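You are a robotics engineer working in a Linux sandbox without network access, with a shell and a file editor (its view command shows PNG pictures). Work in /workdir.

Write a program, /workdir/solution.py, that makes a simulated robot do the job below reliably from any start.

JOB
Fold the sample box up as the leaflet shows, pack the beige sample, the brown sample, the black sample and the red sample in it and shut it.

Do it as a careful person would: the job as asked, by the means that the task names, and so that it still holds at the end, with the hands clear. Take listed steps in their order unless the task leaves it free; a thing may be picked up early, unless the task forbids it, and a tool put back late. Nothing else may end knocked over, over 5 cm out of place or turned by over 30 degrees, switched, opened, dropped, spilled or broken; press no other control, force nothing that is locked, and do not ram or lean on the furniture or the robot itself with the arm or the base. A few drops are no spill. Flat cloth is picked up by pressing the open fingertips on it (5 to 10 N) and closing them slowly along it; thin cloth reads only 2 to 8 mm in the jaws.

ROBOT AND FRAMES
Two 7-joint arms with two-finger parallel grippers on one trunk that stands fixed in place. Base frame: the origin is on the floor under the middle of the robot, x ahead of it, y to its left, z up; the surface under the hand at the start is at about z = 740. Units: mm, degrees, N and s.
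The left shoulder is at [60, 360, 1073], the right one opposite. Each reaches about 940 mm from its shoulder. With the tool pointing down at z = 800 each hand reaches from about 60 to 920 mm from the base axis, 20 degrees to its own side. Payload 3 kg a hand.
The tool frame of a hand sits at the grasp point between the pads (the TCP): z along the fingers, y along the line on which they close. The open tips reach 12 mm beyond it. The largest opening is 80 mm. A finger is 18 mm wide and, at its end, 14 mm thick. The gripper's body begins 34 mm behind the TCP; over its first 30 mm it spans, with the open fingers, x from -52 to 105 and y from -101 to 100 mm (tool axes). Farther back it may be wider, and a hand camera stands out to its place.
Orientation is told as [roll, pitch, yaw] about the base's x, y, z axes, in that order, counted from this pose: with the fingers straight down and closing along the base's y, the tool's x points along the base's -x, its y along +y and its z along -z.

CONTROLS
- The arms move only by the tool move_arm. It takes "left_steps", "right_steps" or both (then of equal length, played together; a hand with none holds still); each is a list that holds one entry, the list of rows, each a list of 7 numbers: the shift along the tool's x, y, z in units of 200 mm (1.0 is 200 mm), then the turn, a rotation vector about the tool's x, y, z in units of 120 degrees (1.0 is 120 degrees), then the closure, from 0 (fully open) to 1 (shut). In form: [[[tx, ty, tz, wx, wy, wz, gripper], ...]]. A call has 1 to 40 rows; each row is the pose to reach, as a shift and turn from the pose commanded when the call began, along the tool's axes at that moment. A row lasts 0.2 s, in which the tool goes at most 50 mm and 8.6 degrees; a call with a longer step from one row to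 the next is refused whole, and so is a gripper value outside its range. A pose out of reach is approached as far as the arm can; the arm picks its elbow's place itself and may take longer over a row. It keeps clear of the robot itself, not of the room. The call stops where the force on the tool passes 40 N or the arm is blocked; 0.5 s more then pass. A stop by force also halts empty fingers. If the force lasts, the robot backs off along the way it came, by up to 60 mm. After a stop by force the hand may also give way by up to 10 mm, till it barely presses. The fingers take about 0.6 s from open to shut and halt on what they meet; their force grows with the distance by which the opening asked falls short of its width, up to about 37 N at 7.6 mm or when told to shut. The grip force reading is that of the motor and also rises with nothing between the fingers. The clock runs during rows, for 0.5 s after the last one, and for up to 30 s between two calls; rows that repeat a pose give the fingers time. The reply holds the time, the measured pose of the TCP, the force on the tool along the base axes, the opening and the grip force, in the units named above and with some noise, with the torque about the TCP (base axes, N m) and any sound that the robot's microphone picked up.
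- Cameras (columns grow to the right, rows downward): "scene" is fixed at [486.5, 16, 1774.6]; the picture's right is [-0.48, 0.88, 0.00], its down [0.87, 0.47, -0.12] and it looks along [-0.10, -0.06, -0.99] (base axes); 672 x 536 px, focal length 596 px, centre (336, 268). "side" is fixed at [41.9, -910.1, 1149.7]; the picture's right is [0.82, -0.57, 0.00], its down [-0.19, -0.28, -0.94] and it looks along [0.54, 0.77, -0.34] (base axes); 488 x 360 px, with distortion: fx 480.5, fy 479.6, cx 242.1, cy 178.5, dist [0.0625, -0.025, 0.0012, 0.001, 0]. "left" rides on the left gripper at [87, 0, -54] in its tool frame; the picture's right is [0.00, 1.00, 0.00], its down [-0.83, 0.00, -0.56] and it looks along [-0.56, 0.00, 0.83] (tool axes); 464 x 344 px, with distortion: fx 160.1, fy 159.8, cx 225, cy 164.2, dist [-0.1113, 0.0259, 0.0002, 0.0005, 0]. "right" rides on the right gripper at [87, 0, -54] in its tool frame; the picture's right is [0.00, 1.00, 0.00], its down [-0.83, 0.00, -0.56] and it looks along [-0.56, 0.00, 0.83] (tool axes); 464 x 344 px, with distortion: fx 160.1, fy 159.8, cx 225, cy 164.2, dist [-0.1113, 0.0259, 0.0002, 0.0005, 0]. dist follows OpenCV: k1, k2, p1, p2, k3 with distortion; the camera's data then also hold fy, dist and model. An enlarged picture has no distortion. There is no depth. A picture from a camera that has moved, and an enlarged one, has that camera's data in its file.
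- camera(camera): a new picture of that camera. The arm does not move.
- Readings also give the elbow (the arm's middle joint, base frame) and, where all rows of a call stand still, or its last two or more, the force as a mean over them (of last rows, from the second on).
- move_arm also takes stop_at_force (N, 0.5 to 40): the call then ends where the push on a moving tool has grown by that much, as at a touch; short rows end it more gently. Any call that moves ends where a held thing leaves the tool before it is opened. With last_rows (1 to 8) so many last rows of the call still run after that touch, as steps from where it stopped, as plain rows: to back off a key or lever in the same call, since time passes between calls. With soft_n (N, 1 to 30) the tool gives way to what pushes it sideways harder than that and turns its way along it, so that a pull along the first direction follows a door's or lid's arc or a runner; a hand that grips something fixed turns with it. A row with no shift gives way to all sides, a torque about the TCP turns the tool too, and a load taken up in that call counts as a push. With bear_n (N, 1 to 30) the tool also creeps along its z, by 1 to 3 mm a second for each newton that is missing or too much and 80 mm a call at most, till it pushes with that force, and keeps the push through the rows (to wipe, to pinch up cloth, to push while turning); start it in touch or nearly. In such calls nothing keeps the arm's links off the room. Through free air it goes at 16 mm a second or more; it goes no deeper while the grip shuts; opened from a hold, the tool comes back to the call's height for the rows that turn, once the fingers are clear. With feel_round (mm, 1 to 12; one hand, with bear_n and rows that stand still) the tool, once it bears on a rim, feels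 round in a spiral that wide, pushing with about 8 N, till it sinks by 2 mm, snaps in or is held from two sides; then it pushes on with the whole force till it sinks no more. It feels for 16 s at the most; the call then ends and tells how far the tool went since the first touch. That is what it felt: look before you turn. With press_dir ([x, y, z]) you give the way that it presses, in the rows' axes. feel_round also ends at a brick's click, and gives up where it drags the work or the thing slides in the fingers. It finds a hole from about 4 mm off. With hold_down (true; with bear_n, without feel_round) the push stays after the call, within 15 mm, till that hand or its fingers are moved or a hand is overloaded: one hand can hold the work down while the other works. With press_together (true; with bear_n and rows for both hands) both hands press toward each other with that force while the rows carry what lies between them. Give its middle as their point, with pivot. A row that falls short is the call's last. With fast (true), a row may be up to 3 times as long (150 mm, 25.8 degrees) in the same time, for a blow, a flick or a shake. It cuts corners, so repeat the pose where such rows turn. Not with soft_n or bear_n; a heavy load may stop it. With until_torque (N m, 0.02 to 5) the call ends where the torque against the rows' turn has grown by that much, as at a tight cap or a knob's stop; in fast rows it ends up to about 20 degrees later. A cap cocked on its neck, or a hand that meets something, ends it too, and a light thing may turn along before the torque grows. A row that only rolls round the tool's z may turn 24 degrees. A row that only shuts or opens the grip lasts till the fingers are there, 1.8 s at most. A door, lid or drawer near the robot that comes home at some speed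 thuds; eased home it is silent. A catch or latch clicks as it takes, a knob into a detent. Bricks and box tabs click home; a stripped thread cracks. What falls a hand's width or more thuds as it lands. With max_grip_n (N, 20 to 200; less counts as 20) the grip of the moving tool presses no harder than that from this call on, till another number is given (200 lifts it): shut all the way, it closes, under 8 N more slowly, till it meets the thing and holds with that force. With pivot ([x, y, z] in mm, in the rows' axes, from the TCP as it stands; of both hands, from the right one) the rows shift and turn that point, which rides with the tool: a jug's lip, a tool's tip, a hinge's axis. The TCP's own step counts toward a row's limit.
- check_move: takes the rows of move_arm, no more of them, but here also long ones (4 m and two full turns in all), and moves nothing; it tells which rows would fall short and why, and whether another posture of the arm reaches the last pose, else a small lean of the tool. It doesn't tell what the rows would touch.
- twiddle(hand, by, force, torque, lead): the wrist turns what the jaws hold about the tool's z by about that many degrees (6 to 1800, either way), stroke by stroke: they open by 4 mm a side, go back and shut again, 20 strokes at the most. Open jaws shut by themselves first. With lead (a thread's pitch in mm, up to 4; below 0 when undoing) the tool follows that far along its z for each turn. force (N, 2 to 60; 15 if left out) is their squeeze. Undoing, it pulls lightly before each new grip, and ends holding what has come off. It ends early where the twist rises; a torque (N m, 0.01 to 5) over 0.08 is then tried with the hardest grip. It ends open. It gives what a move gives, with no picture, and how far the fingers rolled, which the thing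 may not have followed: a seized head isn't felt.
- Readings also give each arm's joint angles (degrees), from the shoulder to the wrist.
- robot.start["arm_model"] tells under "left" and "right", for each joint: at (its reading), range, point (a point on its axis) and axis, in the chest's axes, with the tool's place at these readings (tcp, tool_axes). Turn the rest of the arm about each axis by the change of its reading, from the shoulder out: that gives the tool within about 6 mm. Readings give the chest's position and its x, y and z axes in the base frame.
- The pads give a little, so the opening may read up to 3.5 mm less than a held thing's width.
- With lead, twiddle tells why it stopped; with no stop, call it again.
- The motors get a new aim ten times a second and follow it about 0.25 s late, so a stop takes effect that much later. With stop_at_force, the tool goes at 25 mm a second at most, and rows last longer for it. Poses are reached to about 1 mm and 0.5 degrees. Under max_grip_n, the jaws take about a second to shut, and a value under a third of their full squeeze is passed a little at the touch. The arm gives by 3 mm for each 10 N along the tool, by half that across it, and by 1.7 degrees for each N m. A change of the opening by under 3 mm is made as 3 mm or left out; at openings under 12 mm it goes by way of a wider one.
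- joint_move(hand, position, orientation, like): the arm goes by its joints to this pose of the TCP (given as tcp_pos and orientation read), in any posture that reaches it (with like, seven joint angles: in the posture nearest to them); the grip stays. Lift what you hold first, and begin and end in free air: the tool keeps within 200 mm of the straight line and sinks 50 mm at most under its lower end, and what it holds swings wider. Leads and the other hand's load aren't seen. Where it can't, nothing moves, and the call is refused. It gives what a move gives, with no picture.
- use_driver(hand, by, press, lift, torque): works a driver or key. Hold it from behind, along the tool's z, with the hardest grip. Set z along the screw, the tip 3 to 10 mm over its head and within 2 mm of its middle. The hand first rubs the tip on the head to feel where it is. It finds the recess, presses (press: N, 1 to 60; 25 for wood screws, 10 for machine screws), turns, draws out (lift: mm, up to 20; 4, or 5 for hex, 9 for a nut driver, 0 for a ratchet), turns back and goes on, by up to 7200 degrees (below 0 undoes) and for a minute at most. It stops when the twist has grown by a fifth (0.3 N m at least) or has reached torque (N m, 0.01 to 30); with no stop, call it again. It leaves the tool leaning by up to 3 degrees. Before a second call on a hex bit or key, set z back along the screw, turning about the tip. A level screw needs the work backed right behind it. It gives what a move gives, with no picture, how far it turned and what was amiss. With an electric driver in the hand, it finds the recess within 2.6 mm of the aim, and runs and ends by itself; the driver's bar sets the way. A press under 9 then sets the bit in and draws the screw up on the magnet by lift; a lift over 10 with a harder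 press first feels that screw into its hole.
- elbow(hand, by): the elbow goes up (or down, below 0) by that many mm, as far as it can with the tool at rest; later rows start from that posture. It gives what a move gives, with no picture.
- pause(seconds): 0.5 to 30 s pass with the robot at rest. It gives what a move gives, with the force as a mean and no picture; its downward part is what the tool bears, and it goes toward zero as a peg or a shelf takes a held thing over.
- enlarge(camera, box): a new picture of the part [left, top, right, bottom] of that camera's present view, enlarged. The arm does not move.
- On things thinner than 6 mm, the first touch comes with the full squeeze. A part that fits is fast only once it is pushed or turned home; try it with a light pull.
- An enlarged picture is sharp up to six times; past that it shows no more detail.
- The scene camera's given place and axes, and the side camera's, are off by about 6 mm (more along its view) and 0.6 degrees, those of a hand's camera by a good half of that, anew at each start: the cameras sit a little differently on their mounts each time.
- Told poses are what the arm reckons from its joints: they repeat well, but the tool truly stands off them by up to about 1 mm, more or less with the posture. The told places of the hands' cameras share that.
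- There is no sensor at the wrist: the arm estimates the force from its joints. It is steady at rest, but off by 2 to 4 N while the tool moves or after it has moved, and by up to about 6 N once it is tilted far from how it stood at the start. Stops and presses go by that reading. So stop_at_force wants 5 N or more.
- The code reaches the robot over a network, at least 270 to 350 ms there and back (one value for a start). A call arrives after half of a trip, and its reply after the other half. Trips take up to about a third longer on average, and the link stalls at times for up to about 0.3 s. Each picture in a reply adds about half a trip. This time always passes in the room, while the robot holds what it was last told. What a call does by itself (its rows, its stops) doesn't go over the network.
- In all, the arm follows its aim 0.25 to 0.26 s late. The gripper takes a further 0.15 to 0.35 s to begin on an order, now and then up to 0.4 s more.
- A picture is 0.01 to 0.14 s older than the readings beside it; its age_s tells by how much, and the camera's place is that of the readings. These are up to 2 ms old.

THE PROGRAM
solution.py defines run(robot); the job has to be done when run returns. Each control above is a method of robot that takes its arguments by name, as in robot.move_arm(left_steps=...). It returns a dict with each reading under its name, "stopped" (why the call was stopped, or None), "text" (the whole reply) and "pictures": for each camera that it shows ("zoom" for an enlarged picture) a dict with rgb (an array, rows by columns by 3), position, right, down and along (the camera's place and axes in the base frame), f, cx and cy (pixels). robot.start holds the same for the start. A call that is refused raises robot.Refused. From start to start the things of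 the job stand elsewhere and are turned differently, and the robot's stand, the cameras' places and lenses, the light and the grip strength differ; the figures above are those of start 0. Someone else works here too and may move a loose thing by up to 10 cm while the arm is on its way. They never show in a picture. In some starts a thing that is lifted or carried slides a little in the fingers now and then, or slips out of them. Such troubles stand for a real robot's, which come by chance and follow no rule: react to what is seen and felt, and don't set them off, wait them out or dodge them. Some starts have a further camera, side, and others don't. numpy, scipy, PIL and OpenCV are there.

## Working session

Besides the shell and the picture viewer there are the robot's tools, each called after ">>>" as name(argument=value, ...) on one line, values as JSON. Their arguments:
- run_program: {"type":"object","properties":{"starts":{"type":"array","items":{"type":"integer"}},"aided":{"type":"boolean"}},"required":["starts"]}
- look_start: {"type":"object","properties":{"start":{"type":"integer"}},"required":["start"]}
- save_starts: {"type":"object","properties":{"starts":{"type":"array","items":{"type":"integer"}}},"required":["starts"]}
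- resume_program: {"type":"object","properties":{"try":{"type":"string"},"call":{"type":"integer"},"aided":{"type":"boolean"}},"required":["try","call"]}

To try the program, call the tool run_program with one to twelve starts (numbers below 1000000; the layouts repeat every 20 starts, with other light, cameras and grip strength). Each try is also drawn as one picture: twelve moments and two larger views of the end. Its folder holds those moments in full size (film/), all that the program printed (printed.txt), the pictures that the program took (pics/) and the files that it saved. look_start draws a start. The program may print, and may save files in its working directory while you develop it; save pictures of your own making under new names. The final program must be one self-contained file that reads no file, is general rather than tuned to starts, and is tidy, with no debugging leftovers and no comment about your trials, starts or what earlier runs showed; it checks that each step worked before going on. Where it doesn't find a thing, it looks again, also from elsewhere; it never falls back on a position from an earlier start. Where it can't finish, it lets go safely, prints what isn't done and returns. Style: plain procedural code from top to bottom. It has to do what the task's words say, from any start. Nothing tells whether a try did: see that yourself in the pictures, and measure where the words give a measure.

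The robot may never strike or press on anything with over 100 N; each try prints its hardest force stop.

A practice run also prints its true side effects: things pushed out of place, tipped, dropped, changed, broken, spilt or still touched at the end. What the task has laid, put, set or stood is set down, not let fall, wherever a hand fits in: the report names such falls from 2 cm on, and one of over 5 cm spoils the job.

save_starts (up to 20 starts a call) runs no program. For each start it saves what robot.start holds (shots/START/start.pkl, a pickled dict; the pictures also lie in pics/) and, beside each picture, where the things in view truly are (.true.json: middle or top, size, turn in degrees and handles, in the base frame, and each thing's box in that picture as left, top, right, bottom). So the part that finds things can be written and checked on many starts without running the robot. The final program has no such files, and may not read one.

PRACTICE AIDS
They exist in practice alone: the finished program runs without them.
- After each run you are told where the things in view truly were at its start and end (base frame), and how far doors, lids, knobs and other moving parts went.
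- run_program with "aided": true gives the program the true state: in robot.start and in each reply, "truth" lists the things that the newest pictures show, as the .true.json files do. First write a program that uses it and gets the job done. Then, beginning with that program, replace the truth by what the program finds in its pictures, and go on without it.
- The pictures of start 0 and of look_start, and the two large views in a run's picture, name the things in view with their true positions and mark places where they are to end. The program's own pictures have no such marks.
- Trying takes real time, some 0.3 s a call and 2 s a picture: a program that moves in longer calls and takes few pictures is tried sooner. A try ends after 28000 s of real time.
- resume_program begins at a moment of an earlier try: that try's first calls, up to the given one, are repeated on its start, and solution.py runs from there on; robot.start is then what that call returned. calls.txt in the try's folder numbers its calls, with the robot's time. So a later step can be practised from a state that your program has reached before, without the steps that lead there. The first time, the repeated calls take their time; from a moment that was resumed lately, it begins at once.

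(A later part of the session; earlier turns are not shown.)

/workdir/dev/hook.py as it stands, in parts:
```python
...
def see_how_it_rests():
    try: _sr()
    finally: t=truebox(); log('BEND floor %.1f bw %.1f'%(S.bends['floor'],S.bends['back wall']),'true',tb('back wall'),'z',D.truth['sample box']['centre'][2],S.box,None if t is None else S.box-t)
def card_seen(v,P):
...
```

>>> run_program(starts=[45,59,41,55,44,57,49,52], aided=true)

```text
start 45: the program ran to its end; ended at 931 s after 428 calls; force stops 1, the hardest at 40 N; side effects: none; picture: runs/063_start45/film.png
truly, at the start (base frame, mm): sample box middle [388.0, -197.0, 741.0], turned 174.0 degrees; sample middle [542.0, 206.0, 749.0], turned 38.0 degrees; sample box inside top [388.0, -199.0, 743.0], turned 174.0 degrees; sample middle [336.0, 262.0, 749.0], turned 175.0 degrees; sample middle [448.0, 137.0, 749.0], turned 74.0 degrees; sample middle [356.0, 118.0, 749.0], turned -160.0 degrees; leaflet middle [706.0, -83.0, 873.0], turned -83.0 degrees; sample box left side middle [498.0, -209.0, 741.0], turned to 0.0 degrees (shut 90.0, open 0.0); sample box left front ear middle [509.0, -102.0, 741.0], turned to -0.0 degrees (shut 90.0, open 0.0); sample box left back ear middle [486.0, -313.0, 741.0], turned to 0.0 degrees (shut 90.0, open 0.0); sample box front wall middle [400.0, -92.0, 741.0], turned to -0.0 degrees (shut 90.0, open 0.0); sample box wall top middle [403.0, -66.0, 741.0], turned to -0.0 degrees (shut 90.0, open 0.0); sample box inner wall middle [406.0, -39.0, 741.0], turned to 0.0 degrees (shut 90.0, open 0.0); sample box back wall middle [377.0, -302.0, 741.0], turned to -0.0 degrees (shut 90.0, open 0.0); sample box left lid wing middle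 [465.0, -415.0, 741.0], turned to 0.0 degrees (shut 90.0, open 0.0); sample box right side middle [279.0, -185.0, 741.0], turned to 0.0 degrees (shut 90.0, open 0.0)
truly, at the end (base frame, mm): sample box middle [369.0, 8.0, 741.0], turned -179.0 degrees; sample middle [317.0, 16.0, 752.0], turned 91.0 degrees; sample box inside top [369.0, 6.0, 743.0], turned -179.0 degrees; sample middle [369.0, 17.0, 752.0], turned -89.0 degrees; sample middle [424.0, 18.0, 752.0], turned 90.0 degrees; sample middle [369.0, -45.0, 752.0], turned -179.0 degrees; sample box wall top middle [368.0, 86.0, 789.0], turned to 83.6 degrees (shut 90.0, open 0.0); sample box left front ear middle [426.0, 87.0, 765.0], turned to 89.6 degrees (shut 90.0, open 0.0); sample box front wall middle [368.0, 89.0, 765.0], turned to 89.4 degrees (shut 90.0, open 0.0); sample box lid flap middle [368.0, 78.0, 772.0], turned to 87.6 degrees (shut 90.0, open 0.0); sample box inner wall middle [368.0, 82.0, 766.0], turned to 95.4 degrees (shut 90.0, open 0.0); sample box right front ear middle [311.0, 85.0, 765.0], turned to 89.6 degrees (shut 90.0, open 0.0); sample box left lid wing middle [451.0, 4.0, 772.0], turned to 91.5 degrees (shut 90.0, open 0.0); sample box left side middle [456.0, 8.0, 765.0], turned to 89.5 degrees (shut 90.0, open 0.0); sample box lid middle [369.0, 0.0, 790.0], turned to 91.9 degrees (shut 90.0, open 0.0); sample box left back ear middle [430.0, -70.0, 765.0], turned to 89.4 degrees (shut 90.0, open 0.0)
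truly, parts that move: sample box left side turns from 90 (shut) to 0 (open) degrees: 0 at the start, 0 to 154.7 on the way, 89.5 at the end; sample box left front ear turns from 90 (shut) to 0 (open) degrees: -0 at the start, -58.8 to 155 on the way, 89.6 at the end; sample box left back ear turns from 90 (shut) to 0 (open) degrees: 0 at the start, -58.7 to 159.2 on the way, 89.4 at the end; sample box front wall turns from 90 (shut) to 0 (open) degrees: -0 at the start, -0 to 90.6 on the way, 89.4 at the end; sample box wall top turns from 90 (shut) to 0 (open) degrees: -0 at the start, -0.5 to 98 on the way, 83.6 at the end; sample box inner wall turns from 90 (shut) to 0 (open) degrees: 0 at the start, 0 to 106.1 on the way, 95.4 at the end; sample box back wall turns from 90 (shut) to 0 (open) degrees: -0 at the start, -0 to 90.6 on the way, 87.2 at the end; sample box left lid wing turns from 90 (shut) to 0 (open) degrees: 0 at the start, 0 to 155.2 on the way, 91.5 at the end
The box is folded, packed and shut.

start 59: the program ran to its end; ended at 947 s after 443 calls; force stops 0; side effects: none; picture: runs/063_start59/film.png
truly, at the start (base frame, mm): sample box middle [660.0, -255.0, 741.0], turned 173.0 degrees; sample middle [799.0, 25.0, 749.0], turned 10.0 degrees; sample box inside top [660.0, -257.0, 743.0], turned 173.0 degrees; sample middle [615.0, 87.0, 749.0], turned -107.0 degrees; sample middle [644.0, 246.0, 749.0], turned -47.0 degrees; sample middle [765.0, 253.0, 749.0], turned -84.0 degrees; sample box right side middle [551.0, -242.0, 741.0], turned to 0.0 degrees (shut 90.0, open 0.0); sample box right front ear middle [563.0, -135.0, 741.0], turned to -0.0 degrees (shut 90.0, open 0.0); sample box right back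 ear middle [539.0, -346.0, 741.0], turned to 0.0 degrees (shut 90.0, open 0.0); sample box front wall middle [672.0, -150.0, 741.0], turned to -0.0 degrees (shut 90.0, open 0.0); sample box wall top middle [675.0, -124.0, 741.0], turned to -0.0 degrees (shut 90.0, open 0.0); sample box inner wall middle [678.0, -97.0, 741.0], turned to 0.0 degrees (shut 90.0, open 0.0); sample box back wall middle [648.0, -359.0, 741.0], turned to -0.0 degrees (shut 90.0, open 0.0); sample box right lid wing middle [536.0, -450.0, 741.0], turned to 0.0 degrees (shut 90.0, open 0.0); sample box left side middle [769.0, -268.0, 741.0], turned to 0.0 degrees (shut 90.0, open 0.0); sample box left front ear middle [782.0, -161.0, 741.0], turned to -0.0 degrees (shut 90.0, open 0.0)
truly, at the end (base frame, mm): sample box middle [657.0, -19.0, 741.0], turned 179.0 degrees; sample middle [604.0, -10.0, 752.0], turned 90.0 degrees; sample box inside top [657.0, -21.0, 743.0], turned 179.0 degrees; sample middle [658.0, -10.0, 752.0], turned -90.0 degrees; sample middle [712.0, -12.0, 752.0], turned -91.0 degrees; sample middle [656.0, -70.0, 752.0], turned 179.0 degrees; sample box wall top middle [658.0, 59.0, 789.0], turned to 83.8 degrees (shut 90.0, open 0.0); sample box right front ear middle [601.0, 60.0, 765.0], turned to 89.6 degrees (shut 90.0, open 0.0); sample box front wall middle [658.0, 63.0, 765.0], turned to 89.4 degrees (shut 90.0, open 0.0); sample box inner wall middle [658.0, 56.0, 766.0], turned to 95.3 degrees (shut 90.0, open 0.0); sample box lid flap middle [658.0, 51.0, 771.0], turned to 87.4 degrees (shut 90.0, open 0.0); sample box left front ear middle [716.0, 58.0, 765.0], turned to 89.6 degrees (shut 90.0, open 0.0); sample box right back ear middle [596.0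, -97.0, 765.0], turned to 89.4 degrees (shut 90.0, open 0.0); sample box right side middle [571.0, -18.0, 765.0], turned to 89.9 degrees (shut 90.0, open 0.0); sample box right lid wing middle [575.0, -22.0, 771.0], turned to 90.8 degrees (shut 90.0, open 0.0); sample box back wall middle [656.0, -102.0, 765.0], turned to 87.2 degrees (shut 90.0, open 0.0)
truly, parts that move: sample box right side turns from 90 (shut) to 0 (open) degrees: 0 at the start, 0 to 157.7 on the way, 89.9 at the end; sample box right front ear turns from 90 (shut) to 0 (open) degrees: -0 at the start, -68.7 to 160.2 on the way, 89.6 at the end; sample box right back ear turns from 90 (shut) to 0 (open) degrees: 0 at the start, -68.7 to 160.3 on the way, 89.4 at the end; sample box front wall turns from 90 (shut) to 0 (open) degrees: -0 at the start, -0 to 91 on the way, 89.4 at the end; sample box wall top turns from 90 (shut) to 0 (open) degrees: -0 at the start, -0.5 to 98.2 on the way, 83.8 at the end; sample box inner wall turns from 90 (shut) to 0 (open) degrees: 0 at the start, 0 to 107.3 on the way, 95.3 at the end; sample box back wall turns from 90 (shut) to 0 (open) degrees: -0 at the start, -0 to 90.6 on the way, 87.2 at the end; sample box right lid wing turns from 90 (shut) to 0 (open) degrees: 0 at the start, 0 to 154.2 on the way, 90.8 at the end
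fold a side up: the finger missed the panel
The box is folded, packed and shut.

start 41: the program ran to its end; ended at 1011 s after 484 calls; force stops 7, the hardest at 40 N; side effects: none; picture: runs/063_start41/film.png
truly, at the start (base frame, mm): sample box middle [358.0, -285.0, 741.0], turned -177.0 degrees; sample middle [443.0, -17.0, 749.0], turned -157.0 degrees; sample box inside top [359.0, -286.0, 743.0], turned -177.0 degrees; sample middle [361.0, 87.0, 749.0], turned -63.0 degrees; sample middle [345.0, 220.0, 749.0], turned 116.0 degrees; sample middle [609.0, 140.0, 749.0], turned 37.0 degrees; sample box left side middle [469.0, -280.0, 741.0], turned to 0.0 degrees (shut 90.0, open 0.0); sample box left back ear middle [473.0, -384.0, 741.0], turned to 0.0 degrees (shut 90.0, open 0.0); sample box back wall middle [363.0, -390.0, 741.0], turned to -0.0 degrees (shut 90.0, open 0.0); sample box left front ear middle [463.0, -172.0, 741.0], turned to -0.0 degrees (shut 90.0, open 0.0); sample box front wall middle [353.0, -180.0, 741.0], turned to -0.0 degrees (shut 90.0, open 0.0); sample box right side middle [248.0, -290.0, 741.0], turned to 0.0 degrees (shut 90.0, open 0.0); sample box wall top middle [352.0, -153.0, 741.0], turned to -0.0 degrees (shut 90.0, open 0.0); sample box left lid wing middle [468.0, -488.0, 741.0], turned to 0.0 degrees (shut 90.0, open 0.0); sample box lid middle [368.0, -490.0, 741.0], turned to 0.0 degrees (shut 90.0, open 0.0); sample box right back ear middle [254.0, -395.0, 741.0], turned to 0.0 degrees (shut 90.0, open 0.0)
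truly, at the end (base frame, mm): sample box middle [396.0, -7.0, 741.0], turned -179.0 degrees; sample middle [345.0, 1.0, 752.0], turned -89.0 degrees; sample box inside top [396.0, -9.0, 743.0], turned -179.0 degrees; sample middle [398.0, 2.0, 752.0], turned -89.0 degrees; sample middle [450.0, 3.0, 752.0], turned 92.0 degrees; sample middle [398.0, -59.0, 752.0], turned 1.0 degrees; sample box wall top middle [394.0, 72.0, 789.0], turned to 81.3 degrees (shut 90.0, open 0.0); sample box left front ear middle [451.0, 73.0, 765.0], turned to 89.6 degrees (shut 90.0, open 0.0); sample box front wall middle [394.0, 75.0, 765.0], turned to 89.5 degrees (shut 90.0, open 0.0); sample box inner wall middle [394.0, 68.0, 766.0], turned to 97.7 degrees (shut 90.0, open 0.0); sample box lid flap middle [394.0, 63.0, 768.0], turned to 86.4 degrees (shut 90.0, open 0.0); sample box right front ear middle [337.0, 70.0, 765.0], turned to 89.6 degrees (shut 90.0, open 0.0); sample box left side middle [482.0, -5.0, 765.0], turned to 90.1 degrees (shut 90.0, open 0.0); leaflet middle [734.0, -181.0, 873.0], turned -90.0 degrees; sample box left lid wing middle [478.0, -9.0, 770.0], turned to 90.1 degrees (shut 90.0, open 0.0); sample box lid middle [396.0, -14.0, 788.0], turned to 93.2 degrees (shut 90.0, open 0.0)
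truly, parts that move: sample box left side turns from 90 (shut) to 0 (open) degrees: 0 at the start, 0 to 152.5 on the way, 90.1 at the end; sample box left back ear turns from 90 (shut) to 0 (open) degrees: 0 at the start, -50.9 to 157.6 on the way, 89.4 at the end; sample box back wall turns from 90 (shut) to 0 (open) degrees: -0 at the start, -0 to 90.6 on the way, 87.3 at the end; sample box left front ear turns from 90 (shut) to 0 (open) degrees: -0 at the start, -50.9 to 155.2 on the way, 89.6 at the end; sample box front wall turns from 90 (shut) to 0 (open) degrees: -0 at the start, -0 to 90.5 on the way, 89.5 at the end; sample box right side turns from 90 (shut) to 0 (open) degrees: 0 at the start, 0 to 153.7 on the way, 90 at the end; sample box wall top turns from 90 (shut) to 0 (open) degrees: -0 at the start, -0.6 to 97.8 on the way, 81.3 at the end; sample box left lid wing turns from 90 (shut) to 0 (open) degrees: 0 at the start, 0 to 153 on the way, 90.1 at the end
move the red sample aside: the sample slipped out of the fingers
pack the beige sample: the sample slipped out of the fingers
The box is folded, packed and shut.

start 55: the program ran to its end; ended at 892 s after 425 calls; force stops 0; side effects: none; picture: runs/063_start55/film.png
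truly, at the start (base frame, mm): sample box middle [568.0, -189.0, 741.0], turned 154.0 degrees; sample middle [656.0, 59.0, 749.0], turned 128.0 degrees; sample box inside top [567.0, -191.0, 743.0], turned 154.0 degrees; sample middle [576.0, 125.0, 749.0], turned 91.0 degrees; sample middle [699.0, 187.0, 749.0], turned -36.0 degrees; sample middle [754.0, 88.0, 749.0], turned -10.0 degrees; sample box left side middle [667.0, -237.0, 741.0], turned to 0.0 degrees (shut 90.0, open 0.0); sample box right front ear middle [515.0, -45.0, 741.0], turned to -0.0 degrees (shut 90.0, open 0.0); sample box back wall middle [522.0, -284.0, 741.0], turned to -0.0 degrees (shut 90.0, open 0.0); sample box left back ear middle [621.0, -331.0, 741.0], turned to 0.0 degrees (shut 90.0, open 0.0); sample box front wall middle [613.0, -94.0, 741.0], turned to -0.0 degrees (shut 90.0, open 0.0); sample box left front ear middle [713.0, -140.0, 741.0], turned to -0.0 degrees (shut 90.0, open 0.0); sample box wall top middle [625.0, -70.0, 741.0], turned to -0.0 degrees (shut 90.0, open 0.0); sample box inner wall middle [637.0, -46.0, 741.0], turned to -0.0 degrees (shut 90.0, open 0.0); sample box right side middle [468.0, -141.0, 741.0], turned to 0.0 degrees (shut 90.0, open 0.0); sample box right back ear middle [423.0, -236.0, 741.0], turned to 0.0 degrees (shut 90.0, open 0.0)
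truly, at the end (base frame, mm): sample box middle [599.0, -16.0, 741.0], turned 178.0 degrees; sample middle [547.0, -6.0, 752.0], turned 88.0 degrees; sample box inside top [599.0, -17.0, 743.0], turned 178.0 degrees; sample middle [598.0, -8.0, 752.0], turned 88.0 degrees; sample middle [654.0, -10.0, 752.0], turned 88.0 degrees; sample middle [598.0, -68.0, 752.0], turned -2.0 degrees; sample box wall top middle [601.0, 63.0, 789.0], turned to 84.7 degrees (shut 90.0, open 0.0); sample box right front ear middle [544.0, 65.0, 765.0], turned to 89.6 degrees (shut 90.0, open 0.0); sample box front wall middle [602.0, 66.0, 765.0], turned to 89.4 degrees (shut 90.0, open 0.0); sample box lid flap middle [601.0, 55.0, 772.0], turned to 87.6 degrees (shut 90.0, open 0.0); sample box inner wall middle [601.0, 59.0, 766.0], turned to 94.4 degrees (shut 90.0, open 0.0); sample box left front ear middle [659.0, 61.0, 765.0], turned to 89.6 degrees (shut 90.0, open 0.0); sample box back wall middle [597.0, -98.0, 765.0], turned to 87.2 degrees (shut 90.0, open 0.0); sample box lid middle [599.0, -23.0, 790.0], turned to 91.8 degrees (shut 90.0, open 0.0); sample box right back ear middle [537.0, -92.0, 765.0], turned to 89.4 degrees (shut 90.0, open 0.0); sample box right lid wing middle [518.0, -17.0, 772.0], turned to 92.4 degrees (shut 90.0, open 0.0)
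truly, parts that move: sample box left side turns from 90 (shut) to 0 (open) degrees: 0 at the start, 0 to 146.6 on the way, 89.4 at the end; sample box right front ear turns from 90 (shut) to 0 (open) degrees: -0 at the start, -43.4 to 153.9 on the way, 89.6 at the end; sample box back wall turns from 90 (shut) to 0 (open) degrees: -0 at the start, -0 to 90.6 on the way, 87.2 at the end; sample box left back ear turns from 90 (shut) to 0 (open) degrees: 0 at the start, -27.9 to 154.8 on the way, 89.4 at the end; sample box front wall turns from 90 (shut) to 0 (open) degrees: -0 at the start, -0 to 91.5 on the way, 89.4 at the end; sample box left front ear turns from 90 (shut) to 0 (open) degrees: -0 at the start, -27.9 to 158.3 on the way, 89.6 at the end; sample box wall top turns from 90 (shut) to 0 (open) degrees: -0 at the start, -0.5 to 98 on the way, 84.7 at the end; sample box inner wall turns from 90 (shut) to 0 (open) degrees: -0 at the start, -0 to 107 on the way, 94.4 at the end
The box is folded, packed and shut.

start 44: the program ran to its end; ended at 935 s after 425 calls; force stops 0; side effects: none; picture: runs/063_start44/film.png
truly, at the start (base frame, mm): sample box middle [608.0, -133.0, 741.0], turned -169.0 degrees; sample middle [411.0, 203.0, 749.0], turned -64.0 degrees; sample box inside top [608.0, -135.0, 743.0], turned -169.0 degrees; sample middle [406.0, -32.0, 749.0], turned 37.0 degrees; sample middle [524.0, 258.0, 749.0], turned 22.0 degrees; sample middle [546.0, 141.0, 749.0], turned 45.0 degrees; sample box right back ear middle [519.0, -257.0, 741.0], turned to 0.0 degrees (shut 90.0, open 0.0); sample box right side middle [500.0, -154.0, 741.0], turned to 0.0 degrees (shut 90.0, open 0.0); sample box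 back wall middle [628.0, -237.0, 741.0], turned to -0.0 degrees (shut 90.0, open 0.0); sample box right lid wing middle [548.0, -357.0, 741.0], turned to 0.0 degrees (shut 90.0, open 0.0); sample box right front ear middle [480.0, -48.0, 741.0], turned to -0.0 degrees (shut 90.0, open 0.0); sample box lid middle [646.0, -335.0, 741.0], turned to 0.0 degrees (shut 90.0, open 0.0); sample box front wall middle [588.0, -30.0, 741.0], turned to -0.0 degrees (shut 90.0, open 0.0); sample box left back ear middle [735.0, -216.0, 741.0], turned to 0.0 degrees (shut 90.0, open 0.0); sample box left side middle [716.0, -113.0, 741.0], turned to 0.0 degrees (shut 90.0, open 0.0); sample box wall top middle [583.0, -3.0, 741.0], turned to -0.0 degrees (shut 90.0, open 0.0)
truly, at the end (base frame, mm): sample box middle [508.0, -14.0, 741.0], turned -179.0 degrees; sample middle [455.0, -7.0, 752.0], turned -90.0 degrees; sample box inside top [508.0, -15.0, 743.0], turned -179.0 degrees; sample middle [509.0, -7.0, 752.0], turned 91.0 degrees; sample middle [561.0, -6.0, 752.0], turned 92.0 degrees; sample middle [510.0, -66.0, 752.0], turned 2.0 degrees; sample box wall top middle [507.0, 65.0, 789.0], turned to 85.4 degrees (shut 90.0, open 0.0); sample box front wall middle [507.0, 68.0, 765.0], turned to 89.4 degrees (shut 90.0, open 0.0); sample box inner wall middle [507.0, 61.0, 766.0], turned to 93.7 degrees (shut 90.0, open 0.0); sample box lid flap middle [507.0, 57.0, 771.0], turned to 87.4 degrees (shut 90.0, open 0.0); sample box left front ear middle [564.0, 65.0, 765.0], turned to 89.6 degrees (shut 90.0, open 0.0); sample box right front ear middle [450.0, 64.0, 765.0], turned to 89.6 degrees (shut 90.0, open 0.0); sample box lid middle [508.0, -21.0, 789.0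], turned to 92.1 degrees (shut 90.0, open 0.0); sample box back wall middle [509.0, -96.0, 765.0], turned to 87.2 degrees (shut 90.0, open 0.0); sample box right back ear middle [448.0, -93.0, 765.0], turned to 89.4 degrees (shut 90.0, open 0.0); sample box left back ear middle [569.0, -92.0, 765.0], turned to 89.4 degrees (shut 90.0, open 0.0)
truly, parts that move: sample box right back ear turns from 90 (shut) to 0 (open) degrees: 0 at the start, -50.9 to 157 on the way, 89.4 at the end; sample box right side turns from 90 (shut) to 0 (open) degrees: 0 at the start, 0 to 152.4 on the way, 89.8 at the end; sample box back wall turns from 90 (shut) to 0 (open) degrees: -0 at the start, -0 to 90.6 on the way, 87.2 at the end; sample box right lid wing turns from 90 (shut) to 0 (open) degrees: 0 at the start, 0 to 156.8 on the way, 92.5 at the end; sample box right front ear turns from 90 (shut) to 0 (open) degrees: -0 at the start, -51 to 155.8 on the way, 89.6 at the end; sample box lid turns from 90 (shut) to 0 (open) degrees: 0 at the start, -0.8 to 92.8 on the way, 92.1 at the end; sample box front wall turns from 90 (shut) to 0 (open) degrees: -0 at the start, -0 to 90.7 on the way, 89.4 at the end; sample box left back ear turns from 90 (shut) to 0 (open) degrees: 0 at the start, -32.5 to 156.4 on the way, 89.4 at the end
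The box is folded, packed and shut.

start 57: the program ran to its end; ended at 890 s after 428 calls; force stops 5, the hardest at 40 N; side effects: none; picture: runs/063_start57/film.png
truly, at the start (base frame, mm): sample box middle [467.0, -171.0, 741.0], turned 159.0 degrees; sample middle [358.0, 53.0, 749.0], turned -139.0 degrees; sample box inside top [467.0, -173.0, 743.0], turned 159.0 degrees; sample middle [510.0, 329.0, 749.0], turned 1.0 degrees; sample middle [441.0, 157.0, 749.0], turned -22.0 degrees; sample middle [583.0, 243.0, 749.0], turned 85.0 degrees; sample box left front ear middle [609.0, -111.0, 741.0], turned to -0.0 degrees (shut 90.0, open 0.0); sample box front wall middle [506.0, -73.0, 741.0], turned to -0.0 degrees (shut 90.0, open 0.0); sample box wall top middle [516.0, -48.0, 741.0], turned to -0.0 degrees (shut 90.0, open 0.0); sample box left side middle [570.0, -212.0, 741.0], turned to 0.0 degrees (shut 90.0, open 0.0); sample box inner wall middle [525.0, -24.0, 741.0], turned to 0.0 degrees (shut 90.0, open 0.0); leaflet middle [849.0, -88.0, 873.0], turned -82.0 degrees; sample box right front ear middle [404.0, -31.0, 741.0], turned to -0.0 degrees (shut 90.0, open 0.0); sample box left back ear middle [532.0, -309.0, 741.0], turned to 0.0 degrees (shut 90.0, open 0.0); sample box back wall middle [429.0, -269.0, 741.0], turned to -0.0 degrees (shut 90.0, open 0.0); sample box right side middle [365.0, -131.0, 741.0], turned to 0.0 degrees (shut 90.0, open 0.0)
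truly, at the end (base frame, mm): sample box middle [499.0, -15.0, 741.0], turned 178.0 degrees; sample middle [449.0, -5.0, 752.0], turned -92.0 degrees; sample box inside top [499.0, -17.0, 743.0], turned 178.0 degrees; sample middle [498.0, -7.0, 752.0], turned 88.0 degrees; sample middle [552.0, -8.0, 752.0], turned 89.0 degrees; sample middle [498.0, -67.0, 752.0], turned -2.0 degrees; sample box wall top middle [502.0, 64.0, 789.0], turned to 83.6 degrees (shut 90.0, open 0.0); sample box front wall middle [502.0, 67.0, 765.0], turned to 89.4 degrees (shut 90.0, open 0.0); sample box lid flap middle [501.0, 55.0, 773.0], turned to 87.9 degrees (shut 90.0, open 0.0); sample box inner wall middle [502.0, 60.0, 766.0], turned to 95.5 degrees (shut 90.0, open 0.0); sample box right front ear middle [444.0, 65.0, 765.0], turned to 89.6 degrees (shut 90.0, open 0.0); sample box left front ear middle [559.0, 62.0, 765.0], turned to 89.6 degrees (shut 90.0, open 0.0); sample box lid middle [499.0, -22.0, 790.0], turned to 91.4 degrees (shut 90.0, open 0.0); sample box back wall middle [497.0, -98.0, 765.0], turned to 87.2 degrees (shut 90.0, open 0.0); sample box left back ear middle [557.0, -95.0, 765.0], turned to 89.4 degrees (shut 90.0, open 0.0); sample box right back ear middle [437.0, -92.0, 765.0], turned to 89.4 degrees (shut 90.0, open 0.0)
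truly, parts that move: sample box left front ear turns from 90 (shut) to 0 (open) degrees: -0 at the start, -33.4 to 153.8 on the way, 89.6 at the end; sample box front wall turns from 90 (shut) to 0 (open) degrees: -0 at the start, -0 to 90.5 on the way, 89.4 at the end; sample box wall top turns from 90 (shut) to 0 (open) degrees: -0 at the start, -0.4 to 98.2 on the way, 83.6 at the end; sample box left side turns from 90 (shut) to 0 (open) degrees: 0 at the start, 0 to 148 on the way, 89.4 at the end; sample box inner wall turns from 90 (shut) to 0 (open) degrees: 0 at the start, 0 to 109.5 on the way, 95.5 at the end; sample box right front ear turns from 90 (shut) to 0 (open) degrees: -0 at the start, -58.5 to 158.5 on the way, 89.6 at the end; sample box left back ear turns from 90 (shut) to 0 (open) degrees: 0 at the start, -33.4 to 154.8 on the way, 89.4 at the end; sample box back wall turns from 90 (shut) to 0 (open) degrees: -0 at the start, -0 to 90.6 on the way, 87.2 at the end
The box is folded, packed and shut.

start 49: the program ran to its end; ended at 914 s after 437 calls; force stops 2, the hardest at 40 N; side effects: none; picture: runs/063_start49/film.png
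truly, at the start (base frame, mm): sample box middle [447.0, -174.0, 741.0], turned 151.0 degrees; sample middle [339.0, 335.0, 749.0], turned 143.0 degrees; sample box inside top [446.0, -176.0, 743.0], turned 151.0 degrees; sample middle [493.0, 144.0, 749.0], turned 112.0 degrees; sample middle [498.0, 252.0, 749.0], turned -22.0 degrees; sample middle [353.0, 159.0, 749.0], turned 95.0 degrees; sample box left side middle [543.0, -228.0, 741.0], turned to 0.0 degrees (shut 90.0, open 0.0); sample box left front ear middle [595.0, -133.0, 741.0], turned to -0.0 degrees (shut 90.0, open 0.0); sample box front wall middle [498.0, -82.0, 741.0], turned to -0.0 degrees (shut 90.0, open 0.0); sample box wall top middle [511.0, -59.0, 741.0], turned to -0.0 degrees (shut 90.0, open 0.0); sample box left back ear middle [493.0, -319.0, 741.0], turned to 0.0 degrees (shut 90.0, open 0.0); sample box inner wall middle [523.0, -35.0, 741.0], turned to 0.0 degrees (shut 90.0, open 0.0); sample box back wall middle [396.0, -267.0, 741.0], turned to -0.0 degrees (shut 90.0, open 0.0); leaflet middle [791.0, -28.0, 873.0], turned -100.0 degrees; sample box right side middle [350.0, -121.0, 741.0], turned to 0.0 degrees (shut 90.0, open 0.0); sample box right front ear middle [402.0, -27.0, 741.0], turned to -0.0 degrees (shut 90.0, open 0.0)
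truly, at the end (base frame, mm): sample box middle [431.0, -15.0, 741.0], turned 178.0 degrees; sample middle [379.0, -5.0, 752.0], turned -91.0 degrees; sample box inside top [431.0, -16.0, 743.0], turned 178.0 degrees; sample middle [436.0, -8.0, 752.0], turned 88.0 degrees; sample middle [484.0, -8.0, 752.0], turned 87.0 degrees; sample middle [430.0, -67.0, 752.0], turned -2.0 degrees; sample box wall top middle [434.0, 64.0, 789.0], turned to 86.5 degrees (shut 90.0, open 0.0); sample box front wall middle [434.0, 67.0, 765.0], turned to 89.4 degrees (shut 90.0, open 0.0); sample box left front ear middle [491.0, 62.0, 765.0], turned to 89.6 degrees (shut 90.0, open 0.0); sample box inner wall middle [433.0, 60.0, 766.0], turned to 92.6 degrees (shut 90.0, open 0.0); sample box lid flap middle [433.0, 56.0, 766.0], turned to 85.8 degrees (shut 90.0, open 0.0); sample box right front ear middle [376.0, 65.0, 765.0], turned to 89.6 degrees (shut 90.0, open 0.0); sample box lid middle [431.0, -22.0, 787.0], turned to 93.9 degrees (shut 90.0, open 0.0); sample box back wall middle [429.0, -97.0, 765.0], turned to 87.4 degrees (shut 90.0, open 0.0); sample box left back ear middle [490.0, -95.0, 765.0], turned to 89.4 degrees (shut 90.0, open 0.0); sample box left side middle [518.0, -17.0, 765.0], turned to 89.6 degrees (shut 90.0, open 0.0)
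truly, parts that move: sample box left side turns from 90 (shut) to 0 (open) degrees: 0 at the start, 0 to 151.2 on the way, 89.6 at the end; sample box left front ear turns from 90 (shut) to 0 (open) degrees: -0 at the start, -46.3 to 157.2 on the way, 89.6 at the end; sample box front wall turns from 90 (shut) to 0 (open) degrees: -0 at the start, -0 to 91.5 on the way, 89.4 at the end; sample box wall top turns from 90 (shut) to 0 (open) degrees: -0 at the start, -0.4 to 97.2 on the way, 86.5 at the end; sample box left back ear turns from 90 (shut) to 0 (open) degrees: 0 at the start, -46.2 to 155.8 on the way, 89.4 at the end; sample box inner wall turns from 90 (shut) to 0 (open) degrees: 0 at the start, 0 to 108.8 on the way, 92.6 at the end; sample box back wall turns from 90 (shut) to 0 (open) degrees: -0 at the start, -0.1 to 90.6 on the way, 87.4 at the end; sample box right side turns from 90 (shut) to 0 (open) degrees: 0 at the start, 0 to 152.1 on the way, 89.7 at the end
The box is folded, packed and shut.

start 52: the program ran to its end; ended at 938 s after 438 calls; force stops 0; side effects: none; picture: runs/063_start52/film.png
truly, at the start (base frame, mm): sample box middle [432.0, -136.0, 741.0], turned -142.0 degrees; sample middle [347.0, 308.0, 749.0], turned 61.0 degrees; sample box inside top [434.0, -137.0, 743.0], turned -142.0 degrees; sample middle [435.0, 181.0, 749.0], turned -97.0 degrees; sample middle [547.0, 171.0, 749.0], turned -8.0 degrees; sample middle [347.0, 150.0, 749.0], turned 15.0 degrees; sample box left lid wing middle [640.0, -237.0, 741.0], turned to 0.0 degrees (shut 90.0, open 0.0); sample box left back ear middle [584.0, -149.0, 741.0], turned to 0.0 degrees (shut 90.0, open 0.0); sample box lid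 middle [560.0, -297.0, 741.0], turned to 0.0 degrees (shut 90.0, open 0.0); sample box back wall middle [498.0, -218.0, 741.0], turned to -0.0 degrees (shut 90.0, open 0.0); sample box lid flap middle [620.0, -371.0, 741.0], turned to 0.0 degrees (shut 90.0, open 0.0); sample box left side middle [519.0, -67.0, 741.0], turned to 0.0 degrees (shut 90.0, open 0.0); sample box right lid wing middle [484.0, -361.0, 741.0], turned to 0.0 degrees (shut 90.0, open 0.0); sample box right back ear middle [412.0, -286.0, 741.0], turned to 0.0 degrees (shut 90.0, open 0.0); leaflet middle [855.0, -78.0, 873.0], turned -76.0 degrees; sample box right side middle [346.0, -205.0, 741.0], turned to 0.0 degrees (shut 90.0, open 0.0)
truly, at the end (base frame, mm): sample box middle [500.0, -12.0, 741.0], turned 180.0 degrees; sample middle [447.0, -3.0, 752.0], turned 88.0 degrees; sample box inside top [500.0, -13.0, 743.0], turned 180.0 degrees; sample middle [500.0, -3.0, 752.0], turned -90.0 degrees; sample middle [553.0, -4.0, 752.0], turned 90.0 degrees; sample middle [499.0, -64.0, 752.0], turned 0.0 degrees; sample box wall top middle [500.0, 67.0, 789.0], turned to 85.2 degrees (shut 90.0, open 0.0); sample box front wall middle [500.0, 70.0, 765.0], turned to 89.4 degrees (shut 90.0, open 0.0); sample box inner wall middle [500.0, 63.0, 766.0], turned to 93.9 degrees (shut 90.0, open 0.0); sample box lid flap middle [500.0, 59.0, 771.0], turned to 87.5 degrees (shut 90.0, open 0.0); sample box right front ear middle [443.0, 67.0, 765.0], turned to 89.6 degrees (shut 90.0, open 0.0); sample box left front ear middle [558.0, 67.0, 765.0], turned to 89.6 degrees (shut 90.0, open 0.0); sample box lid middle [500.0, -19.0, 789.0], turned to 92.0 degrees (shut 90.0, open 0.0);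 sample box back wall middle [500.0, -94.0, 765.0], turned to 87.3 degrees (shut 90.0, open 0.0); sample box right lid wing middle [419.0, -15.0, 771.0], turned to 92.3 degrees (shut 90.0, open 0.0); sample box left lid wing middle [581.0, -16.0, 771.0], turned to 91.1 degrees (shut 90.0, open 0.0)
truly, parts that move: sample box left lid wing turns from 90 (shut) to 0 (open) degrees: 0 at the start, 0 to 154.5 on the way, 91.1 at the end; sample box left back ear turns from 90 (shut) to 0 (open) degrees: 0 at the start, -36.5 to 153.1 on the way, 89.4 at the end; sample box lid turns from 90 (shut) to 0 (open) degrees: 0 at the start, -0.6 to 92.8 on the way, 92 at the end; sample box back wall turns from 90 (shut) to 0 (open) degrees: -0 at the start, -0 to 90.6 on the way, 87.3 at the end; sample box lid flap turns from 90 (shut) to 0 (open) degrees: 0 at the start, 0 to 133.4 on the way, 87.5 at the end; sample box left side turns from 90 (shut) to 0 (open) degrees: 0 at the start, 0 to 148.8 on the way, 89.5 at the end; sample box right lid wing turns from 90 (shut) to 0 (open) degrees: 0 at the start, 0 to 156.5 on the way, 92.3 at the end; sample box right back ear turns from 90 (shut) to 0 (open) degrees: 0 at the start, -37.8 to 155.1 on the way, 89.4 at the end
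move the brown sample aside: the sample slipped out of the fingers
The box is folded, packed and shut.
```

```bash
cd /workdir; cp -r dev /tmp/dev_063; for d in runs/063_*; do echo $d; grep CARD $d/log.txt | awk '{printf "%s/%s ",$2,$3}'; echo; grep BEND $d/log.txt | sed 's/BEND floor //; s/ z [0-9.]* \[[^]]*\]//; s/ None//' | tr '\n' ';'; echo; done; grep -B8 -A2 "PRINT fold a side" runs/063_start59/log.txt | cut -c1-200; grep -h "passed its limit\|out of reach" runs/063_*/log.txt | cut -c1-130
```

```text
runs/063_start41
11/-1.00 19/-1.00 56/-1.00 58/-1.00 98/-1.00 92/-1.00 144/1.00 144/-1.00 56/-1.00 79/-1.00 132/-1.00 84/-1.00 
38.1 bw 0.0 true 39.0;37.9 bw 0.0 true 39.0;397.0 bw 0.0 true 38.5;35.9 bw 0.0 true 37.8;0.0 bw 33.0 true 35.2 [-0.5 -0.8 0.3];
runs/063_start44
10/-1.00 16/-1.00 56/-1.00 57/-1.00 92/-1.00 95/-1.00 144/1.00 144/-1.00 53/-1.00 79/-1.00 132/-0.95 77/-1.00 
38.2 bw 0.0 true 38.9;38.2 bw 0.0 true 38.9;397.4 bw 0.0 true 38.0;36.2 bw 0.0 true 37.1;0.0 bw 34.2 true 35.7 [1.8 -0.7 -0.1];
runs/063_start45
5/-1.00 21/-1.00 54/-1.00 64/-1.00 99/-1.00 97/-1.00 144/1.00 144/-1.00 57/-1.00 69/-1.00 132/-1.00 84/-1.00 
38.4 bw 0.0 true 38.6;38.3 bw 0.0 true 38.6;37.9 bw 0.0 true 38.3;38.3 bw 0.0 true 37.8;0.0 bw 34.8 true 36.2 [-1.4 0.5 0.4];
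runs/063_start49
8/-1.00 17/-1.00 62/-1.00 63/-1.00 96/-1.00 95/-1.00 144/1.00 144/-1.00 56/-1.00 77/-1.00 132/-1.00 72/-1.00 
37.4 bw 0.0 true 38.3;37.4 bw 0.0 true 38.3;37.1 bw 0.0 true 37.9;36.2 bw 0.0 true 37.1;0.0 bw 34.4 true 35.9 [-0.6 -1.2 -0.1];
runs/063_start52
17/-1.00 18/-1.00 48/-1.00 48/-1.00 95/-1.00 98/-1.00 144/1.00 144/-1.00 57/-1.00 80/-1.00 132/-1.00 84/-1.00 
37.8 bw 0.0 true 38.5;37.8 bw 0.0 true 38.5;37.3 bw 0.0 true 37.8;36.5 bw 0.0 true 37.0;0.0 bw 35.0 true 36.0 [-0.5 -1.2 0.2];
runs/063_start55
10/-1.00 17/-1.00 55/-1.00 55/-1.00 95/-1.00 97/-1.00 144/1.00 144/-1.00 52/-1.00 81/-1.00 132/-1.00 80/-1.00 
38.0 bw 0.0 true 38.8;37.8 bw 0.0 true 38.8;36.9 bw 0.0 true 38.0;35.8 bw 0.0 true 37.3;0.0 bw 33.7 true 36.0 [0.9 -1. -0.3];
runs/063_start57
17/-1.00 12/-1.00 60/-1.00 58/-1.00 97/-1.00 95/-1.00 144/1.00 144/-1.00 53/-1.00 79/-1.00 132/-0.99 72/-1.00 
38.1 bw 0.0 true 38.8;38.2 bw 0.0 true 38.8;37.1 bw 0.0 true 37.9;36.6 bw 0.0 true 37.3;0.0 bw 34.5 true 35.6 [-1.8 -0.2 0.7];
runs/063_start59
4/-1.00 14/-0.12 7/0.30 47/-1.00 56/-1.00 93/-1.00 98/-1.00 144/1.00 144/-1.00 53/-1.00 73/-1.00 132/-1.00 72/-1.00 
37.8 bw 0.0 true 38.5;37.8 bw 0.0 true 38.5;37.4 bw 0.0 true 38.1;37.2 bw 0.0 true 37.2;0.0 bw 34.8 true 36.1 [-0.7 -1.4 0.1];
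[125] crease:1037 236.8 R[-110.3 -54.6 37.1] F[-7 1 6] w0.0 lF[3 0 29] | sN=70 box[5. 2. 1.4] 
[126] crease:1038 240.3 R[-67.1 -54. 20.4] F[-7 -3 18] w0.0 lF[4 0 28] | sN=144 efN=-19 ebN=-19 box[5. 2. 1.4] 
[127] crease:1039 pause 249.1 lF[4 0 29] rF[-2 -1 14] | sN=149 efN=-37 ebN=-37 box[5. 2. 1.4] 
[128] crease:1041 252.2 R[-122.9 -54.9 100. ] F[0 0 -1] w0.0 lF[2 0 30] | sN=88 efN=-17 ebN=-17 box[5. 2. 1.4] 
[129] inspect:985 joint 253.9 R[0.2 -200.2 150.2] F[0 0 -1] w0.0 q[-48 48 68 113 -53 59 -43] lF[3 1 29] | box[4.9 2. 1.3] 
[130] LOC r [652.2 -25.3 -0.2] err [-0.1 -0.8 0.2] hits 127 0.99
CARD 14 -0.12
OUT side- true 87.8
PRINT fold a side up: the finger missed the panel
[131] withdraw:276 256.5 R[-91.6 -394.4 149.7] F[-1 0 0] w0.0 lF[4 1 27] | 
[132] withdraw:271 257.7 L[0.7 96.1 29.7] F[-1 3 2] w80.1 | 
[103] slide_blank:937 183.5 L[7.2 82.2 8. ] F[1 0 1] w0.0 R[9.2 -169. 9.1] F[2 3 4] w9.2 | box[6.3 38.7 0.4] | 6 (right hand): pas
[108] slide_blank:937 190.2 L[3.4 59.8 7.5] F[-2 -1 3] w0.0 R[3.7 -197.9 8.7] F[1 -1 0] w0.0 | box[1.4 21.4 0.2] | 4 (right hand):
[113] slide_blank:937 199.4 L[26.3 177.2 8.1] F[0 -1 2] w0.0 R[19.4 -75.1 8.8] F[0 0 2] w0.0 | box[16.1 120.2 0.4] | 16 (left hand
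[118] slide_blank:937 206.3 L[3.4 62.2 7.6] F[1 0 2] w0.0 R[1. -194.3 8.1] F[0 -2 0] w0.0 | box[1.5 19.4 -0.1] | 5 (right hand): p
[123] slide_blank:937 213.3 L[3.8 60.4 7.4] F[-1 0 4] w0.0 R[2.2 -198.4 8. ] F[0 -1 1] w0.0 | box[1.8 18.9 -0.1] | 5 (right hand):
[128] slide_blank:937 220.5 L[6.1 73.7 7.3] F[0 -1 3] w0.0 R[-0.2 -181.2 7.8] F[0 -2 2] w0.0 | box[2.5 28.4 -0.7] | 7 (right hand)
[259] press_tabs_home:1153 521.2 L[51.5 77.5 11.6] F[1 -1 0] w9.2 rF[-1 -2 3] | top=76 in=105 | 5 (left hand): passed its limit at
[88] slide_blank:937 153.4 L[-11.2 84.8 7.1] F[0 2 5] w0.0 R[-4.1 -171.2 8.1] F[-1 1 4] w0.0 | box[-4.4 36.7 0.9] | 7 (right hand)
[74] slide_blank:937 126.8 L[-80.1 127. 7.6] F[2 1 3] w0.0 R[12.7 -110.9 7.4] F[0 0 6] w0.0 | box[-4.3 93.9 14.4] | 19 (right hand
[79] slide_blank:937 135.1 L[-16.9 63.5 6.9] F[1 1 3] w0.0 R[12.6 -192.1 7.1] F[0 -1 5] w0.0 | box[-1.7 22.7 4.5] | 7 (right hand)
[75] slide_blank:937 125.5 L[-5.7 63.3 7.5] F[1 -1 4] w0.0 R[9.3 -190.9 8.2] F[-1 8 8] w7.3 | box[7.4 18. 2.2] | 6 (right hand): p
[80] slide_blank:937 132.7 L[-6.3 70.6 6.8] F[-1 5 6] w0.0 R[15.1 -185.3 7.4] F[2 -2 6] w0.0 | box[9.3 24.3 2.8] | 7 (right hand):
[85] slide_blank:937 139.6 L[-4.7 59.2 7.2] F[0 1 4] w0.0 R[10.7 -196.5 7.5] F[-1 -1 7] w0.0 | box[5.6 16.5 2.2] | 5 (right hand):
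[90] slide_blank:937 148.1 L[-15.4 111.2 7.2] F[-1 3 5] w0.0 R[35.4 -139.3 7. ] F[-1 0 4] w0.0 | box[14.2 59.7 7.5] | 13 (right ha
[217] press_tabs_home:1155 421.3 L[52.8 76.4 6.7] F[0 2 4] w16.2 rF[2 -1 2] | in=101 | 3 (left hand): passed its limit at 40 N 
```

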